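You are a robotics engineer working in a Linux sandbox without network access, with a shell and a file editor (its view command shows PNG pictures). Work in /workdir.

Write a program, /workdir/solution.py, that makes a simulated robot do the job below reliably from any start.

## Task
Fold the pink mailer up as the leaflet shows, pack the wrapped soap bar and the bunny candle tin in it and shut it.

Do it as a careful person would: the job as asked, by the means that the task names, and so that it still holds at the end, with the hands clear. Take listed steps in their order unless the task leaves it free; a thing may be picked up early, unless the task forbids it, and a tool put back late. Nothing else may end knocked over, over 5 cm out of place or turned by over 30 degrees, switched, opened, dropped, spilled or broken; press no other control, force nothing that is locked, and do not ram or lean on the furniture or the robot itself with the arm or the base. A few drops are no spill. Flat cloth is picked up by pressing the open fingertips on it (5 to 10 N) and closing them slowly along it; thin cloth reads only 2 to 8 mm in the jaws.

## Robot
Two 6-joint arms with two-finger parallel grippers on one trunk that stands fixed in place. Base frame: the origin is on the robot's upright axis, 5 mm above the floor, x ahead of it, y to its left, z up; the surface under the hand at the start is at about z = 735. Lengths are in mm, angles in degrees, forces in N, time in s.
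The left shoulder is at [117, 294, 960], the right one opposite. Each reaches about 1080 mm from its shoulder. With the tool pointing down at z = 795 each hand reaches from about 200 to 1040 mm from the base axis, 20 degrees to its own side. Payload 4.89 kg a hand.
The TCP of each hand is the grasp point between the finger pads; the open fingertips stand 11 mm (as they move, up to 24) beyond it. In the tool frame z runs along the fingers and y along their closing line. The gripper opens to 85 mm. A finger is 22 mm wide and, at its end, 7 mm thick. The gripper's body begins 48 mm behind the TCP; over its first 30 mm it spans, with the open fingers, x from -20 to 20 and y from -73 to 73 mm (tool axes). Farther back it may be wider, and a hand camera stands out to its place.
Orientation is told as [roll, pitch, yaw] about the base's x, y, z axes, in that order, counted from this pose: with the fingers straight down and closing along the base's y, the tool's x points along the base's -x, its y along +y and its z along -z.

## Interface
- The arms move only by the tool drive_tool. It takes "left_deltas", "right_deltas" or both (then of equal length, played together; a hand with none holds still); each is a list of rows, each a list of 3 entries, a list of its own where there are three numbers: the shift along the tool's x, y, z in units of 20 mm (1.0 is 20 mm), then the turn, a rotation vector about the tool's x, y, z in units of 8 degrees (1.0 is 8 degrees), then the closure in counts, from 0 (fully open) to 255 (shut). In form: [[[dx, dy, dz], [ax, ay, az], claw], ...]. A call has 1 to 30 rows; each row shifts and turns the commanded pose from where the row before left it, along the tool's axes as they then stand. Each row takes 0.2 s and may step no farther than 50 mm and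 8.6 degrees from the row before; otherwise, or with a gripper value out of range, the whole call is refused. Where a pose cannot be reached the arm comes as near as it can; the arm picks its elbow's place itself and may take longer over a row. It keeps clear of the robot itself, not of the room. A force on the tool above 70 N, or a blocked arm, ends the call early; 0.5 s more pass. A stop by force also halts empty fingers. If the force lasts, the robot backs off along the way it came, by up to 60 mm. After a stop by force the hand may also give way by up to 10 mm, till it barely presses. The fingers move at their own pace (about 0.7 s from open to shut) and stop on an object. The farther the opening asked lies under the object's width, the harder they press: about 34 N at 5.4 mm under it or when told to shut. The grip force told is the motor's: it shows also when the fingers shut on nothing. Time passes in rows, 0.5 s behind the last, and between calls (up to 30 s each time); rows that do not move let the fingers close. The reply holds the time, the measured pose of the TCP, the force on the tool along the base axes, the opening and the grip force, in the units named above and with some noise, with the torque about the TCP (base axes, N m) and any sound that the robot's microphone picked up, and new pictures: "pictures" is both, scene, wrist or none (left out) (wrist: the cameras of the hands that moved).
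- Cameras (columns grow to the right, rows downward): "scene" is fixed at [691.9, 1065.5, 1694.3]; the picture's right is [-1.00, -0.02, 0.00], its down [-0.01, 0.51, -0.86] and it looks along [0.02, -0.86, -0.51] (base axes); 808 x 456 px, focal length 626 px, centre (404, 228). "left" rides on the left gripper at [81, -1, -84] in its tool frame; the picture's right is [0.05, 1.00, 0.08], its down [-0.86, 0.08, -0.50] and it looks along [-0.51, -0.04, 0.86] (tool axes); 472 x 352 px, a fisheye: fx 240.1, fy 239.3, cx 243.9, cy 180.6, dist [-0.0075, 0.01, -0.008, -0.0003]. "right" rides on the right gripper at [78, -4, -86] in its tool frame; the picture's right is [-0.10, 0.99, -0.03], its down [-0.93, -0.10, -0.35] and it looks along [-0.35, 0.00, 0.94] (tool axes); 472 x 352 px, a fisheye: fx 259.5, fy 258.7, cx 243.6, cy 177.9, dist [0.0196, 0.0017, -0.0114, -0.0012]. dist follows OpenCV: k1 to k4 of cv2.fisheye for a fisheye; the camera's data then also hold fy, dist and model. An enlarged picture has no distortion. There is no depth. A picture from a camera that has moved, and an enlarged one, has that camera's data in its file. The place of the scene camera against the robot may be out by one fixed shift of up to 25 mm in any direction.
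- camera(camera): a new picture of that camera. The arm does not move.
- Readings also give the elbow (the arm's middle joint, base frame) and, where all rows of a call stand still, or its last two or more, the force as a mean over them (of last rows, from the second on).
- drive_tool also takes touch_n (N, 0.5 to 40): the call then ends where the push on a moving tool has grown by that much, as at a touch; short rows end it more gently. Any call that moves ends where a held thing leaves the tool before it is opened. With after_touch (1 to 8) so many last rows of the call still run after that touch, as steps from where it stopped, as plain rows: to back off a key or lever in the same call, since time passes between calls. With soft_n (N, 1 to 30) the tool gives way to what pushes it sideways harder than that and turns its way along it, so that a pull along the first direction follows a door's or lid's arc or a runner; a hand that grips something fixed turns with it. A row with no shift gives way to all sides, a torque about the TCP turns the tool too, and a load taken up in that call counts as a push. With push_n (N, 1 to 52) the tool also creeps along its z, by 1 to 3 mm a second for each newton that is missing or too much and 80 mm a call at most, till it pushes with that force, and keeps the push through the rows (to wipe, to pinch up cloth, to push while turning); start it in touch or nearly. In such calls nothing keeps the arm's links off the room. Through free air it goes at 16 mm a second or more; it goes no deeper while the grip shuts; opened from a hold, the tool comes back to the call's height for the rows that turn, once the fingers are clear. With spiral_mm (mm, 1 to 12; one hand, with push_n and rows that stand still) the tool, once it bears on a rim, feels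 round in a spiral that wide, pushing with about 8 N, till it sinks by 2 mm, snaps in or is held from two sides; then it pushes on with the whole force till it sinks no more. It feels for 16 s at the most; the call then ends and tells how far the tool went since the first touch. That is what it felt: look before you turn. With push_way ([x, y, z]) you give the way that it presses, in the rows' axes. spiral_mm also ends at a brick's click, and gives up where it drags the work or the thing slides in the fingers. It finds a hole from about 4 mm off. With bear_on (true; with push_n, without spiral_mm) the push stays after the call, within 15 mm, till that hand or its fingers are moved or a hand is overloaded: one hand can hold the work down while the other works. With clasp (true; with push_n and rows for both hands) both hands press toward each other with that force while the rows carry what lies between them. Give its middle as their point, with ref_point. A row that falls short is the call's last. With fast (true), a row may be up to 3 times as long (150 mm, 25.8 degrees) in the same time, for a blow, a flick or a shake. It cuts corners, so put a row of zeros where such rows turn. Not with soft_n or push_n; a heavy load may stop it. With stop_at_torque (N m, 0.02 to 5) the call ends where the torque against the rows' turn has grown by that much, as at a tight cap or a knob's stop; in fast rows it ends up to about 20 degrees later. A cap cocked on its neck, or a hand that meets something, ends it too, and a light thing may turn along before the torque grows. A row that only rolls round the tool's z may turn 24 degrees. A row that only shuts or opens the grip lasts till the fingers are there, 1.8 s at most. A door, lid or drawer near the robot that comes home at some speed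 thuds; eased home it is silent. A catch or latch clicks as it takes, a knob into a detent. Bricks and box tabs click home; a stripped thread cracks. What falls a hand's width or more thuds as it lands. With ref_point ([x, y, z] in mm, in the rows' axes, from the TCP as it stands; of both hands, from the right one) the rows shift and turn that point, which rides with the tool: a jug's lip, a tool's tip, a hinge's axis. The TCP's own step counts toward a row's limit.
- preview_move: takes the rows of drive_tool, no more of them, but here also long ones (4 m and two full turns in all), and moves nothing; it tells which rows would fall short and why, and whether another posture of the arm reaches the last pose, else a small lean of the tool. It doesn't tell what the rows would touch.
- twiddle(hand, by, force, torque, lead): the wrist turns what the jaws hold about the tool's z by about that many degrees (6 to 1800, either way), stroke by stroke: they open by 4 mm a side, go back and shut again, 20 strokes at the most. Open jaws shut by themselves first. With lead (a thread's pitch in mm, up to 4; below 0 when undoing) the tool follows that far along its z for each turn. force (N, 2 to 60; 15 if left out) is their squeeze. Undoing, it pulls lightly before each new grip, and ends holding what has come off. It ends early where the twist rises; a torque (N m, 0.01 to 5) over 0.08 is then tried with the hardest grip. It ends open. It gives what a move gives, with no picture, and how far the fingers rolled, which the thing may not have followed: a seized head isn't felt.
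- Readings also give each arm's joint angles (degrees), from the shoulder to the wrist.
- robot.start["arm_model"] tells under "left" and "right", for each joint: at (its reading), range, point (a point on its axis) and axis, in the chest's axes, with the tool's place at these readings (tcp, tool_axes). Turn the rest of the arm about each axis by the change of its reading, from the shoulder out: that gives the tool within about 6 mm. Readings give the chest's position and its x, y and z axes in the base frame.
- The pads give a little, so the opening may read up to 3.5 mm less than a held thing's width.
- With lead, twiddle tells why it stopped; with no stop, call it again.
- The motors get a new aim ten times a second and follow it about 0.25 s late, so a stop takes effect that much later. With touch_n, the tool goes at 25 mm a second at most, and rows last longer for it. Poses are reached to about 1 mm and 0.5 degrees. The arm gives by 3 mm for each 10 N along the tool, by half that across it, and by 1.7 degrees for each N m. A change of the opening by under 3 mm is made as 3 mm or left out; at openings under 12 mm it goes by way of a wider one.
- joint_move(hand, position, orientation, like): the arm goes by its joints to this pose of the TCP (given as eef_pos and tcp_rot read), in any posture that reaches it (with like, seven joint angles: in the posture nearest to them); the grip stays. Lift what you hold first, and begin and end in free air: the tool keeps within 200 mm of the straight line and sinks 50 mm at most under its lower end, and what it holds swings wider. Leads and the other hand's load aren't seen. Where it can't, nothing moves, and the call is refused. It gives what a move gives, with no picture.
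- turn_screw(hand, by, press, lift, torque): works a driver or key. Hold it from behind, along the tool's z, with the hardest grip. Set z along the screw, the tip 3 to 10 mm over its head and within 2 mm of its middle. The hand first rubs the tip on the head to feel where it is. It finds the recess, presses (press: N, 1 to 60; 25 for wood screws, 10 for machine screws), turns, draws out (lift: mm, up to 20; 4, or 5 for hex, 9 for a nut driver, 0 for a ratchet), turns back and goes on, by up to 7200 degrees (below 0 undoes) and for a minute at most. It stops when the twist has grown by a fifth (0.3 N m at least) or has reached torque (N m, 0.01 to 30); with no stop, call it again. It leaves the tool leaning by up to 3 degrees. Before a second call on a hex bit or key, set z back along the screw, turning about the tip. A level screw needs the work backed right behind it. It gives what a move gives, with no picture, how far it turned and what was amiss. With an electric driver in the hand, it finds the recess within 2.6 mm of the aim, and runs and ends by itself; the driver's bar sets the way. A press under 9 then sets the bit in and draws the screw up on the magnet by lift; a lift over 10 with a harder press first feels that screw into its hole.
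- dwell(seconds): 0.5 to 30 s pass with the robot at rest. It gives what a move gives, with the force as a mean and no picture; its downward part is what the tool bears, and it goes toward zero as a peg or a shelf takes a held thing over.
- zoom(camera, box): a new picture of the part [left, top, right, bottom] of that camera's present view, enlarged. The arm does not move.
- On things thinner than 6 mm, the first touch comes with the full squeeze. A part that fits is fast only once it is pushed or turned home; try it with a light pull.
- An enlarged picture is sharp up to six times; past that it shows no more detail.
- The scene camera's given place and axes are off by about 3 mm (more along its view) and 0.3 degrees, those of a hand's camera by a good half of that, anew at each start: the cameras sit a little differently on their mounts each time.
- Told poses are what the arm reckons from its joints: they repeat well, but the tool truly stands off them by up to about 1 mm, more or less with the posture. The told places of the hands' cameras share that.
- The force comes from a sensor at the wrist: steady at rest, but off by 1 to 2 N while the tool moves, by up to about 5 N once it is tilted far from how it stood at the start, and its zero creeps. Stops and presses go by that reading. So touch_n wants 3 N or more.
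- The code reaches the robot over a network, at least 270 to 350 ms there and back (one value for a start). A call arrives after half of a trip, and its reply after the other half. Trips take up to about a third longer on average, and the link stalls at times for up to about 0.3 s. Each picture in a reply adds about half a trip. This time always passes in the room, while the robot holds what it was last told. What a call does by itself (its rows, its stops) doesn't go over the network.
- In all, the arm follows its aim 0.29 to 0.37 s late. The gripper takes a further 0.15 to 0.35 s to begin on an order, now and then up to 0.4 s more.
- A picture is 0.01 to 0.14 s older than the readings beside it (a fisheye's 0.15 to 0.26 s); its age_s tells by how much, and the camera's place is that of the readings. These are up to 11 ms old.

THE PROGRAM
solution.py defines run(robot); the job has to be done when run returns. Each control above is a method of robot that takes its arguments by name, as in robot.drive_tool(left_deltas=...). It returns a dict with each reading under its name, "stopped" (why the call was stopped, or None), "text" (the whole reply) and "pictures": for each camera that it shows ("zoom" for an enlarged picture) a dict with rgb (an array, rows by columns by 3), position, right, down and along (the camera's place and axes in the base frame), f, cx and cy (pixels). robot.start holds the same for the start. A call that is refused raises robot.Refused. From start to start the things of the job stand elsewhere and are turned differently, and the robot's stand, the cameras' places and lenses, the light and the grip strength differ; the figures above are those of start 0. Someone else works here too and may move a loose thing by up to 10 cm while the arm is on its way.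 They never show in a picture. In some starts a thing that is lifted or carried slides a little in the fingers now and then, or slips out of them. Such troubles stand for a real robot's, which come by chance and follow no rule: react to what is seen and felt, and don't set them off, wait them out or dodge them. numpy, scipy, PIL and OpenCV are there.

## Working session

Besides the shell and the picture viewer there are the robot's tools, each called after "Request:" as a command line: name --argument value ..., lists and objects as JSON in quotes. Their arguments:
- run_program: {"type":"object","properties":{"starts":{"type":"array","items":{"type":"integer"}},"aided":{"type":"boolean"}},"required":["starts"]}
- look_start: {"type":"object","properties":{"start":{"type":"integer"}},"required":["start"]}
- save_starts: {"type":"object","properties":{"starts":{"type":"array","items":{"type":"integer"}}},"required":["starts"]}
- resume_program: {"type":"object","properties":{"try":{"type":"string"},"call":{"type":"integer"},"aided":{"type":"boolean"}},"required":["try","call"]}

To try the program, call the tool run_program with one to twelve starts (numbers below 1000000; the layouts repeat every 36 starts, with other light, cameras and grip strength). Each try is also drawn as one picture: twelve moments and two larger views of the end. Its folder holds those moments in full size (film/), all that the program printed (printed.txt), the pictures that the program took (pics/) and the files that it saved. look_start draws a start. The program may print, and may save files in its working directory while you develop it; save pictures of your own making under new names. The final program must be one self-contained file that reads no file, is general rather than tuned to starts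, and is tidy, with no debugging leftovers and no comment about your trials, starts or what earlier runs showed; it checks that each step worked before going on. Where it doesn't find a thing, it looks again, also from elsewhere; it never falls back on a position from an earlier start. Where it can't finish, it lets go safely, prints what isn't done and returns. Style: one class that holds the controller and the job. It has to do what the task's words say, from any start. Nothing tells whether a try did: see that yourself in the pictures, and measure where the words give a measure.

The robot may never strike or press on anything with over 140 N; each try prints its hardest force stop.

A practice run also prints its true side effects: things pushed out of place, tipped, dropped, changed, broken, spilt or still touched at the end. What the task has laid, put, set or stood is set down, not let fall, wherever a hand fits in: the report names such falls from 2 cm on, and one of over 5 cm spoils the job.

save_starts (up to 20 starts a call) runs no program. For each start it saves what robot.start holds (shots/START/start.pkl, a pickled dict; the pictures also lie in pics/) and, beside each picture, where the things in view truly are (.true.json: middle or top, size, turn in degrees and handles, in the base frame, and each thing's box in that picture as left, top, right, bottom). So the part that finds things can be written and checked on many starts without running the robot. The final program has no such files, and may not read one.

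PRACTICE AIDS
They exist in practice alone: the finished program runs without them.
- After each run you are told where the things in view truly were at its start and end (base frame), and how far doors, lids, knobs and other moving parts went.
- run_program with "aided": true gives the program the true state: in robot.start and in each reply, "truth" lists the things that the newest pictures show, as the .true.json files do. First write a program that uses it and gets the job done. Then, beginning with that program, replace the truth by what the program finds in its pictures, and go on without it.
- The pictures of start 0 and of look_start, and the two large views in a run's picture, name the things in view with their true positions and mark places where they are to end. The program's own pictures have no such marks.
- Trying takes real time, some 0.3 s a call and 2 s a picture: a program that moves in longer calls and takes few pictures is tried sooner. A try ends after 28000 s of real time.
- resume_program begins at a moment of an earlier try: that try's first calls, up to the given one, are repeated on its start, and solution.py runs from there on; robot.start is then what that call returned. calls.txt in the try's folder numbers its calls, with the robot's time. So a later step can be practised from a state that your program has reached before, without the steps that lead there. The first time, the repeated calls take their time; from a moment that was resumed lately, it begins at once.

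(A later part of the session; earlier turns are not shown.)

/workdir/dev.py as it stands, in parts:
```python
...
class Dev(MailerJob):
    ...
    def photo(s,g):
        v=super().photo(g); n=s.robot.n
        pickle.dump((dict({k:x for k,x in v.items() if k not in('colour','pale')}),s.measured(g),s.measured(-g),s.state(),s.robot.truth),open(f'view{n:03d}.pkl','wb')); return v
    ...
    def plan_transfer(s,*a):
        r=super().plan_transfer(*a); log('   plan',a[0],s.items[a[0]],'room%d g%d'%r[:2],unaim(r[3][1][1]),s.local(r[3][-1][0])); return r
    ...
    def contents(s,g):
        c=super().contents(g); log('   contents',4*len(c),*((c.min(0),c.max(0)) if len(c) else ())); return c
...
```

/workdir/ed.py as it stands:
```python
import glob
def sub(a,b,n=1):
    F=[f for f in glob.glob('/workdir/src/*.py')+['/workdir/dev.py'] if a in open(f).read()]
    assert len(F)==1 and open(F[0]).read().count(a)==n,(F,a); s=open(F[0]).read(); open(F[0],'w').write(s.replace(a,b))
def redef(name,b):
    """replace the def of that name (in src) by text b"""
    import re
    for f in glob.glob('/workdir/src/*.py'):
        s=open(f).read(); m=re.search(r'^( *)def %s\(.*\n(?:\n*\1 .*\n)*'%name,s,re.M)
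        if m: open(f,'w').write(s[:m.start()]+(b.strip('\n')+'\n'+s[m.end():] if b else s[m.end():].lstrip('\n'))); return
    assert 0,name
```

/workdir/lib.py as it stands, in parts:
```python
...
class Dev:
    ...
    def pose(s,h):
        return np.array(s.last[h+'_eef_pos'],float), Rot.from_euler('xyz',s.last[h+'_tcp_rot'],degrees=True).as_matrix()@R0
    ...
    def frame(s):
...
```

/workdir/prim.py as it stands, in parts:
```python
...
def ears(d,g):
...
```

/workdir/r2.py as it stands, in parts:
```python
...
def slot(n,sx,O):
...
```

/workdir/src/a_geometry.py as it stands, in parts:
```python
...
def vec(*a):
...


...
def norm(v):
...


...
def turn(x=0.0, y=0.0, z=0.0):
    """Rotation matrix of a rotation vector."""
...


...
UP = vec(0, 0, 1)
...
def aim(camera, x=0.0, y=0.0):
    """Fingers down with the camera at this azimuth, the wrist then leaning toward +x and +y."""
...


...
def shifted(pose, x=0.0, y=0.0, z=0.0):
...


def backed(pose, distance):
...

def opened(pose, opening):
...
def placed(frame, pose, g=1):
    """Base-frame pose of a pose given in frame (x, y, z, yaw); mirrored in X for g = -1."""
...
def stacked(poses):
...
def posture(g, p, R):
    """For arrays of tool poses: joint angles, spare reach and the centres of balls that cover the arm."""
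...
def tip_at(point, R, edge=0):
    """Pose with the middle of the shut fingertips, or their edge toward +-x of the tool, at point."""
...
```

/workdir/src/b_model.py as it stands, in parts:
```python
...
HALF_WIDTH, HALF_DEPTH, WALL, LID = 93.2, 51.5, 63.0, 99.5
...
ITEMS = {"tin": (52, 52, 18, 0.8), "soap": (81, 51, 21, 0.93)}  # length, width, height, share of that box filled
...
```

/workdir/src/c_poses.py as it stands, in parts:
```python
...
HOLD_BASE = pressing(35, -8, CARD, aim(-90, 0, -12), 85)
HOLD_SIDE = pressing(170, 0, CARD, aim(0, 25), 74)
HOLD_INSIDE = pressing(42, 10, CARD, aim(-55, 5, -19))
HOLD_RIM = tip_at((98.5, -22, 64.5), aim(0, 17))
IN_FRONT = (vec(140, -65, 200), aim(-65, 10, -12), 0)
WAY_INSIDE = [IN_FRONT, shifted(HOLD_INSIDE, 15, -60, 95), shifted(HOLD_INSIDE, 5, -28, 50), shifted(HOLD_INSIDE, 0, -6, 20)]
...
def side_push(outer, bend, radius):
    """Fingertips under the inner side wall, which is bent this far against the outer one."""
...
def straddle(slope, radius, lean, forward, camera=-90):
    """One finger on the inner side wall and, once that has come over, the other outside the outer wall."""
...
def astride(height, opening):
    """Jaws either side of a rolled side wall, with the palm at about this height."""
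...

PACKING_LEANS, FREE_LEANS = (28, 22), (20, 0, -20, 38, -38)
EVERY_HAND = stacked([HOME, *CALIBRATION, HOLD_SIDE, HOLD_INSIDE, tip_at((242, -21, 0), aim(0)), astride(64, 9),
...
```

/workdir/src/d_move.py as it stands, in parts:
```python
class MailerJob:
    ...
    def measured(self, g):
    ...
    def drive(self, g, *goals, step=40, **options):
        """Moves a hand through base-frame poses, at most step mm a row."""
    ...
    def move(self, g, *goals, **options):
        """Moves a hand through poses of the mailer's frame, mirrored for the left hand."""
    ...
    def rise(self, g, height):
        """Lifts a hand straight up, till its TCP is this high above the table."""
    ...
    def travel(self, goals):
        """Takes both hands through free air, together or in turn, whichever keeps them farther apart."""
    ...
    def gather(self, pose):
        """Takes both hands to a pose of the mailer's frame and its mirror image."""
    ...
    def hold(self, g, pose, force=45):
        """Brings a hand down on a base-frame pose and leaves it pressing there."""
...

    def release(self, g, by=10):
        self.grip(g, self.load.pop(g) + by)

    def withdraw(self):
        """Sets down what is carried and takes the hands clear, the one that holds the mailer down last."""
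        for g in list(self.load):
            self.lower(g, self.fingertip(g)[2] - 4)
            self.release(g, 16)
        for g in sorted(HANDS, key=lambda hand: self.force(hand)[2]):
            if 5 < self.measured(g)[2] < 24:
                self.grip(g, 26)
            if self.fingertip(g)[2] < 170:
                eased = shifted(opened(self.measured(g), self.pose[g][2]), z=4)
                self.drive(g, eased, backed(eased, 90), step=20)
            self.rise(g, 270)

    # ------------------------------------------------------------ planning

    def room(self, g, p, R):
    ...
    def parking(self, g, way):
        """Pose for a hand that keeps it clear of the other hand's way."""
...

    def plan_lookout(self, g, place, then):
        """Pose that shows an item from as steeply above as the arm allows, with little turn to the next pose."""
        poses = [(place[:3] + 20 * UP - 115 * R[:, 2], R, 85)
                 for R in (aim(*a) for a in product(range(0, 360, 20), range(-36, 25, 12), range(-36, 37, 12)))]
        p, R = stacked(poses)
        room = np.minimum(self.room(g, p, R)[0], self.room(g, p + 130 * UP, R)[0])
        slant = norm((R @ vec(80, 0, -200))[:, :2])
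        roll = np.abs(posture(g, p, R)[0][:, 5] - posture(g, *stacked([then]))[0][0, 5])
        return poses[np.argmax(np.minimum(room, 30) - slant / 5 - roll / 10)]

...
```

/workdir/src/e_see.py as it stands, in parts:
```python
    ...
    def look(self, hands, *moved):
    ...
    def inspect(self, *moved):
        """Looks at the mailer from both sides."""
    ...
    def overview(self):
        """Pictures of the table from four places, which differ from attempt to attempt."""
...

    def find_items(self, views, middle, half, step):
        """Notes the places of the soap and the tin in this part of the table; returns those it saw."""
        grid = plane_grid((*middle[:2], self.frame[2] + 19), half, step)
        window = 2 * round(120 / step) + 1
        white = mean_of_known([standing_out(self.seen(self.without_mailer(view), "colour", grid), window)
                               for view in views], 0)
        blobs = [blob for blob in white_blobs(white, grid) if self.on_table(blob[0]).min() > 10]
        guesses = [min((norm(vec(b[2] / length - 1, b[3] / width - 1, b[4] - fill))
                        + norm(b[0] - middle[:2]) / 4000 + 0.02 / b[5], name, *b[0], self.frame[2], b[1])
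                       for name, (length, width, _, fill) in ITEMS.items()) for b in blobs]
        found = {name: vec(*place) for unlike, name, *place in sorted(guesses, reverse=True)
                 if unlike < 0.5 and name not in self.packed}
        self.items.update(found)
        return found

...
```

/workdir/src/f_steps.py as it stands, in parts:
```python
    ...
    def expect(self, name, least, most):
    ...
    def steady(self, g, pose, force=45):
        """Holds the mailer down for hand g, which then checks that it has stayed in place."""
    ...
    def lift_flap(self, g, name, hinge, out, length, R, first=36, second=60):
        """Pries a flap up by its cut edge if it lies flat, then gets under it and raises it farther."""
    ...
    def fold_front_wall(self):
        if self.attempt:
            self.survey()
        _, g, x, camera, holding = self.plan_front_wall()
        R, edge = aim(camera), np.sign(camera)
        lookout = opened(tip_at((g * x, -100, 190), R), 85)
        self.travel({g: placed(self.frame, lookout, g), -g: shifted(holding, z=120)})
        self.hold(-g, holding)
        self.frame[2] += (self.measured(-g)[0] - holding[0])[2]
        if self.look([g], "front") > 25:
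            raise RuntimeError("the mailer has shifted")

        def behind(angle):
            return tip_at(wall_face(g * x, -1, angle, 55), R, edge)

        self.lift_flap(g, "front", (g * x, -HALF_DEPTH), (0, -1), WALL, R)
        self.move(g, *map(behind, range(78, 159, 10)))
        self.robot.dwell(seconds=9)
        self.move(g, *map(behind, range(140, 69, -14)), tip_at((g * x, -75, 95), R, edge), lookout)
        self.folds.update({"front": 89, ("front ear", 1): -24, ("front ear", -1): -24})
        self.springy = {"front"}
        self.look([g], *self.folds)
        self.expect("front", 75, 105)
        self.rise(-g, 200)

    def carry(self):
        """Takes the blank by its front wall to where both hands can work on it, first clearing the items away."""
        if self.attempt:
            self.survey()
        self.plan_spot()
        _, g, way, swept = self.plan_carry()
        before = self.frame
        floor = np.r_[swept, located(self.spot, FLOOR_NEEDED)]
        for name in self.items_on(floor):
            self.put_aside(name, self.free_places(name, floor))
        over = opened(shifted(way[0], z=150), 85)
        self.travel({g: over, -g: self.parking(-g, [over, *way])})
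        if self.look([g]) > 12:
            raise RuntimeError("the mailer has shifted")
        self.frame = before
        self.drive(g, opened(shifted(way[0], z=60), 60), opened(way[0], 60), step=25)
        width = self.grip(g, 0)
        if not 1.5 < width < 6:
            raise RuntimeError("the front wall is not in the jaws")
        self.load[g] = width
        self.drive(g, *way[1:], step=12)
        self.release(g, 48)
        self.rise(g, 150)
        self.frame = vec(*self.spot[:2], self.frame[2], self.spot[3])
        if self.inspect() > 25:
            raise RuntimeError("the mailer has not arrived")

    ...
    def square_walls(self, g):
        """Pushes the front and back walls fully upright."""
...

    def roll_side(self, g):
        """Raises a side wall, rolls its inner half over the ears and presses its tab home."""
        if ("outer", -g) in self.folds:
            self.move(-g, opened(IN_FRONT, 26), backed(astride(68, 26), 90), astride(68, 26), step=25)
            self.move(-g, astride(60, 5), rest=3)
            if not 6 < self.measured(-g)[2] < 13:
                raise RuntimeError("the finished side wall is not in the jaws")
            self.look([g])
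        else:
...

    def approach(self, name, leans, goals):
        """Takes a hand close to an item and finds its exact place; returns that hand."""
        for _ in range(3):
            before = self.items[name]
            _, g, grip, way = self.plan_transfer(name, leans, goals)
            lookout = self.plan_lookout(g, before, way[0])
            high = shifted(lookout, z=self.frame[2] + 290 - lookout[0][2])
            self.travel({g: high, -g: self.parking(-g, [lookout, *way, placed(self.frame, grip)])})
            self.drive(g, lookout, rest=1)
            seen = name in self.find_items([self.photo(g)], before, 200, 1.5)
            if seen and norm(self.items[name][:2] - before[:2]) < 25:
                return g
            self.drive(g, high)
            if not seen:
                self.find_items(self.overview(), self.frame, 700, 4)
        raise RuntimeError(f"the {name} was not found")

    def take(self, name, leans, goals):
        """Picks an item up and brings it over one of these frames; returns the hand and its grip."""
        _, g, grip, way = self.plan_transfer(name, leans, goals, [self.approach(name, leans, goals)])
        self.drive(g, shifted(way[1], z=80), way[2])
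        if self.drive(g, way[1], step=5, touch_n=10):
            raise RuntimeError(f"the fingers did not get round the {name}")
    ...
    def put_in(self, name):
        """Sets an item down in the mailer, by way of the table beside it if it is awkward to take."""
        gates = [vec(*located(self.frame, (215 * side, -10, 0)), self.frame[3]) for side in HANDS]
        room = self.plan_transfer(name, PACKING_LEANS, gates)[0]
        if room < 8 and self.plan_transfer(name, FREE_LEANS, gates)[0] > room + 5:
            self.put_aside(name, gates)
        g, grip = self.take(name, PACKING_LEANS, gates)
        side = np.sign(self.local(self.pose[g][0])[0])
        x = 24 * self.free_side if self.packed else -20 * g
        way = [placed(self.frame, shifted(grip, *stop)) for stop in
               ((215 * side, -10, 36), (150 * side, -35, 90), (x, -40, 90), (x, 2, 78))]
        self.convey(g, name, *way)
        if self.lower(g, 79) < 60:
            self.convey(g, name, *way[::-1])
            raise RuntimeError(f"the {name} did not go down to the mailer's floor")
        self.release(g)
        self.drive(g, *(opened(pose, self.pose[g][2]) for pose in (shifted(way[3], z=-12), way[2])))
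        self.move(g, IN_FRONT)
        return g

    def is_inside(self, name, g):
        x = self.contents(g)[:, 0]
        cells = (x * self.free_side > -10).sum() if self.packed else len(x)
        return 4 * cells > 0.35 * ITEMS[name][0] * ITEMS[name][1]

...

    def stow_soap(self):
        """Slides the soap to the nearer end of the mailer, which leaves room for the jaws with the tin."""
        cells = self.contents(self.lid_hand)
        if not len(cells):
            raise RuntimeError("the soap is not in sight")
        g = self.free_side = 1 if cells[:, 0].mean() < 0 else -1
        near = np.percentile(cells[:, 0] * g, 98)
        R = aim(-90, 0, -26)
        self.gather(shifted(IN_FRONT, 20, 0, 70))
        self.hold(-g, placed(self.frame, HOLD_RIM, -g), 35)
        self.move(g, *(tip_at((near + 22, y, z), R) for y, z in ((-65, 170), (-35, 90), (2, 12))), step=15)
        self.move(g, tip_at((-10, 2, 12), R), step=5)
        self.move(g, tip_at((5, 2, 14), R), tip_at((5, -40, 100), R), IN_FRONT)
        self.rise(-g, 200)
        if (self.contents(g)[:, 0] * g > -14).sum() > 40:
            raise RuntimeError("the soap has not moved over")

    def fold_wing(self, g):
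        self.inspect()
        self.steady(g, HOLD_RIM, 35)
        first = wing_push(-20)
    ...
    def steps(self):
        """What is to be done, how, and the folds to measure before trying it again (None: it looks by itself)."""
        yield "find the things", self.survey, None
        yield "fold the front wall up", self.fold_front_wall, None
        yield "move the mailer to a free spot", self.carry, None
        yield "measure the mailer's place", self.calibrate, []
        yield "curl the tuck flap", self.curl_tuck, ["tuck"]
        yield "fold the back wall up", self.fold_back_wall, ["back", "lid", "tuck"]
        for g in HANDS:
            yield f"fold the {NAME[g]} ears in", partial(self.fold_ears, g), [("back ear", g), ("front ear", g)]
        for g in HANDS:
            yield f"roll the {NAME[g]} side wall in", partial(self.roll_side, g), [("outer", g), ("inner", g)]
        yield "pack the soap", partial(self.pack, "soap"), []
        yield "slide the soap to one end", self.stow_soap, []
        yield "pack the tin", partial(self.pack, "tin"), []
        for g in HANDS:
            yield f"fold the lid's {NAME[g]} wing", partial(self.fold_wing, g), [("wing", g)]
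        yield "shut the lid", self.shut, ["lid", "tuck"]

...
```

View /workdir/v/a.png

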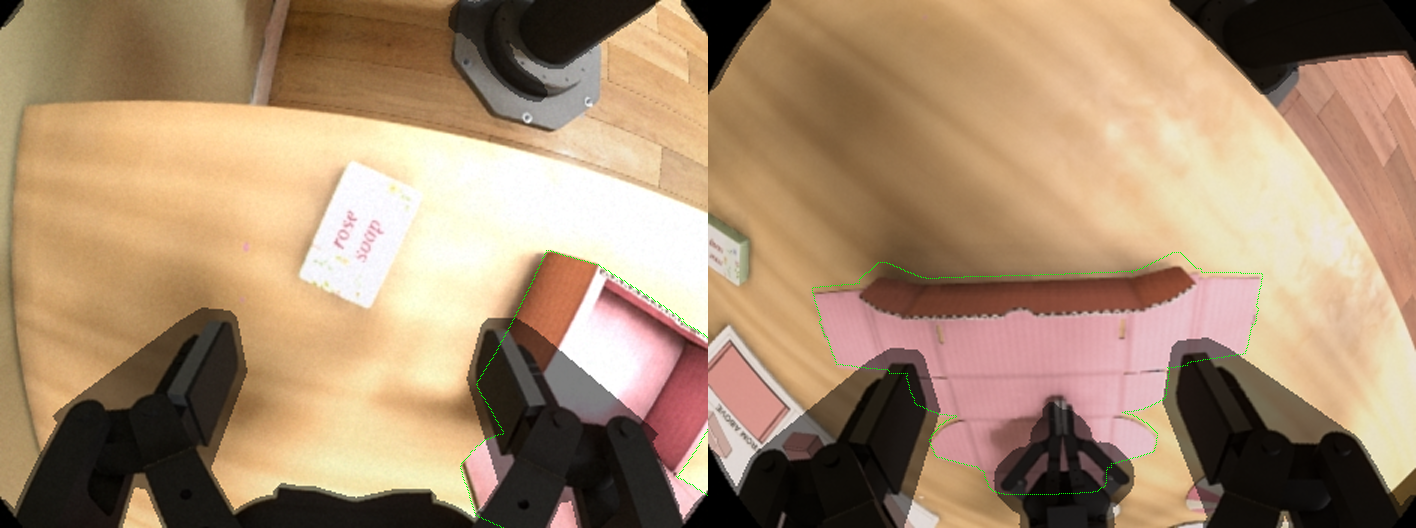

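```bash
cd /workdir && cat > e1.py <<'E'
from ed import *
sub("aim(0, 25), 74)","aim(0, 25), 85)")
sub("PACKING_LEANS, FREE_LEANS = (28, 22),","PACKING_LEANS, FREE_LEANS = (26, 22),")
sub('''PACKING_LEANS, FREE_LEANS =''','''def over_floor(grip, x, y, z):
    """A gripped item over the mailer's floor, tipped so that the knuckles clear the nearer side wall."""
    tip = turn(y=-14 * np.sign(x))
    return vec(x, y, z) + tip @ grip[0], tip @ grip[1], grip[2]


PACKING_LEANS, FREE_LEANS =''')
sub('''            self.rise(g, 270)

    # ---''','''            self.rise(g, 270)
            self.pose[g] = opened(self.measured(g), self.pose[g][2])

    # ---''')
redef('plan_lookout','''
    def plan_lookout(self, g, place, then, tried):
        """Pose that shows an item steeply, from none of the tried places, with little turn to the next pose."""
        poses = [(place[:3] + 20 * UP - 115 * R[:, 2], R, 85)
                 for R in (aim(*a) for a in product(range(0, 360, 20), range(-36, 25, 12), range(-36, 37, 12)))]
        p, R = stacked(poses)
        room = np.minimum(self.room(g, p, R)[0], self.room(g, p + 130 * UP, R)[0])
        eye = p + R @ vec(80, 0, -85)
        sameness = sum(np.maximum(0, 100 - norm(eye - other)) for other in tried)
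        roll = np.abs(posture(g, p, R)[0][:, 5] - posture(g, *stacked([then]))[0][0, 5])
        return poses[np.argmax(np.minimum(room, 30) - norm(eye[:, :2] - place[:2]) / 5 - roll / 10 - sameness / 2)]
''')
sub('''        self.folds.update({"front": 89, ("front ear", 1): -24, ("front ear", -1): -24})
        self.springy = {"front"}
        self.look([g], *self.folds)
        self.expect("front", 75, 105)
''','''        self.folds.update({"front": 89, ("front ear", 1): -18, ("front ear", -1): -18})
        self.look([g], "front")
        self.expect("front", 65, 135)
        self.folds["front"] = 89
''')
sub('''        if self.inspect() > 25:
''','''        self.springy = {"front"}
        if self.inspect(("front ear", 1), ("front ear", -1)) > 25:
''')
redef('roll_side','''
    def raise_side(self, g):
        """Creases a side wall, stands it up and turns its inner half over the ears."""
        self.move(g, tip_at((240, -21, 140), aim(0)))
        self.lift_flap(g, ("inner", g), (161, -21), (1, 0), WALL, aim(0), 42, 66)
        self.move(g, *(side_push(a, 68 - a / 5, 49) for a in range(20, 91, 10)), step=10, rest=8)
        self.move(g, side_push(65, 38, 49), side_push(38, 22, 49), side_push(38, 22, 21))
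        self.move(g, *(side_push(a, 5 + a / 2, 21) for a in range(50, 91, 10)), step=10)
        self.move(g, *(straddle(140, 21, 19, 14, camera) for camera in range(-15, -91, -15)))
        self.move(g, *(straddle(*row) for row in ((155, 23, 20, 15), (170, 26, 20, 16), (185, 29, 18, 18),
                                                  (200, 31, 15, 20), (215, 34, 12, 23), (230, 38, 9, 26),
                                                  (245, 44, 5, 29), (256, 49, 2, 32))), step=4, rest=1)
        self.move(g, astride(73, 14), step=3, rest=2)

    def press_side(self, g):
        """Presses on a rolled side wall till its tab clicks; squeezing the wall steers the tab to its slot."""
        strokes = [(72, 9), (50, 9)] + 3 * [(72, 9), (72, 4), (72, 9), (46, 9), (46, 4), (46, 9)]
        for height, opening in strokes:
            self.move(g, astride(height, opening), step=3, rest=5)
            if self.clicks:
                self.move(g, astride(height, 9), astride(48, 9), step=3, rest=3)
                return
        raise RuntimeError("the side wall's tab did not click home")

    def roll_side(self, g):
        """Rolls a side wall in, while the other hand presses on the floor or grips the finished wall."""
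        second = ("rim", -g) in self.folds
        if not self.attempt:
            self.clicks = 0
        if not self.clicks:
            if second:
                self.move(-g, opened(IN_FRONT, 26), backed(astride(68, 26), 90), astride(68, 26), step=25)
                self.move(-g, astride(60, 5), rest=3)
                if not 6 < self.measured(-g)[2] < 13:
                    raise RuntimeError("the finished side wall is not in the jaws")
                self.look([g])
            else:
                self.move(-g, *WAY_INSIDE)
                self.steady(g, HOLD_INSIDE)
                self.square_walls(g)
            self.raise_side(g)
            self.press_side(g)
            for hand in (g, -g)[:1 + second]:
                self.move(hand, astride(68, 9), astride(68, 26), rest=3)
                self.move(hand, backed(astride(68, 26), 90), opened(IN_FRONT, 26))
            if not second:
                self.move(-g, *WAY_INSIDE[::-1])
        self.folds.update({("outer", g): 90, ("rim", g): 92, ("inner", g): 88,
                           ("front ear", g): 90, ("back ear", g): 90, "front": 90, "back": 90})
        self.springy = {"lid"}
        self.inspect(("outer", g))
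        self.expect(("outer", g), 80, 100)
''')
redef('approach','''
    def approach(self, name, leans, goals):
        """Takes a hand close to an item and finds its exact place; returns that hand."""
        tried = []
        for _ in range(4):
            before = self.items[name]
            _, g, grip, way = self.plan_transfer(name, leans, goals)
            lookout = self.plan_lookout(g, before, way[0], tried)
            high = shifted(lookout, z=self.frame[2] + 290 - lookout[0][2])
            self.travel({g: high, -g: self.parking(-g, [lookout, *way, placed(self.frame, grip)])})
            self.drive(g, lookout, rest=1)
            view = self.photo(g)
            seen = name in self.find_items([view], before, 200, 1.5, 0.25)
            if seen and norm(self.items[name][:2] - before[:2]) < 25:
                return g
            self.drive(g, high)
            if not seen:
                if tried:
                    self.find_items(self.overview(), self.frame, 700, 4)
                tried.append(view["position"])
        raise RuntimeError(f"the {name} was not found")
''')
sub('''        guesses = [min((norm(vec(b[2] / length - 1, b[3] / width - 1, b[4] - fill))
                        + norm(b[0] - middle[:2]) / 4000 + 0.02 / b[5], name, *b[0], self.frame[2], b[1])
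                       for name, (length, width, _, fill) in ITEMS.items()) for b in blobs]
        found = {name: vec(*place) for unlike, name, *place in sorted(guesses, reverse=True)
                 if unlike < 0.5 and name not in self.packed}
''','''        guesses = []
        for place, yaw, length, width, filled, contrast in blobs:
            misshape, name = min((norm(vec(length / size[0] - 1, width / size[1] - 1, filled - size[3])), name)
                                 for name, size in ITEMS.items())
            doubt = misshape + norm(place - middle[:2]) / 4000 + 0.02 / contrast
            if misshape < tolerance and doubt < 0.5 and name not in self.packed:
                guesses.append((doubt, name, *place, self.frame[2], yaw))
        found = {name: vec(*place) for _, name, *place in sorted(guesses, reverse=True)}
''')
sub("def find_items(self, views, middle, half, step):","def find_items(self, views, middle, half, step, tolerance=0.5):")
sub('''        x = 24 * self.free_side if self.packed else -20 * g
        way = [placed(self.frame, shifted(grip, *stop)) for stop in
               ((215 * side, -10, 36), (150 * side, -35, 90), (x, -40, 90), (x, 2, 78))]
''','''        x = 37 * (self.free_side if self.packed else -g)
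        way = [placed(self.frame, pose) for pose in (shifted(grip, 215 * side, -10, 36), shifted(grip, 150 * side, -35, 90),
                                                     over_floor(grip, x, -40, 90), over_floor(grip, x, 2, 79))]
''')
sub('''        self.release(g)
        self.drive(g, *(opened(pose, self.pose[g][2]) for pose in (shifted(way[3], z=-12), way[2])))
''','''        self.release(g, 9)
        self.drive(g, *(opened(pose, self.pose[g][2]) for pose in (backed(self.pose[g], 22), shifted(way[3], z=-12), way[2])),
                   step=15)
''')
sub("def release(self, g, by=10):","def release(self, g, by):")
sub("(x * self.free_side > -10).sum()","(x * self.free_side > 0).sum()")
redef('stow_soap','''
    def stow_soap(self):
        """Makes sure that the soap keeps to one half of the floor, sliding it over if need be."""
        x = self.contents(self.lid_hand)[:, 0]
        if not len(x):
            raise RuntimeError("the soap is not in sight")
        g = self.free_side = 1 if x.mean() < 0 else -1
        near = np.percentile(x * g, 98)
        if near < -5:
            return
        R = aim(-90, 0, -26)
        self.gather(shifted(IN_FRONT, 20, 0, 70))
        self.hold(-g, placed(self.frame, HOLD_RIM, -g), 35)
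        self.move(g, *(tip_at((near + 22, y, z), R) for y, z in ((-65, 170), (-35, 90), (2, 12))), step=15)
        self.move(g, tip_at((0, 2, 12), R), step=5)
        self.move(g, tip_at((15, 2, 14), R), tip_at((15, -40, 100), R), IN_FRONT)
        self.rise(-g, 200)
        if (self.contents(g)[:, 0] * g > -4).sum() > 40:
            raise RuntimeError("the soap has not moved over")
''')
sub('"slide the soap to one end"','"make room for the tin"')
E
python3 e1.py && RETRY=2 ./mk && grep -n "^class Dev" -A3 dev.py >/dev/null
```

```text
(no output)
```

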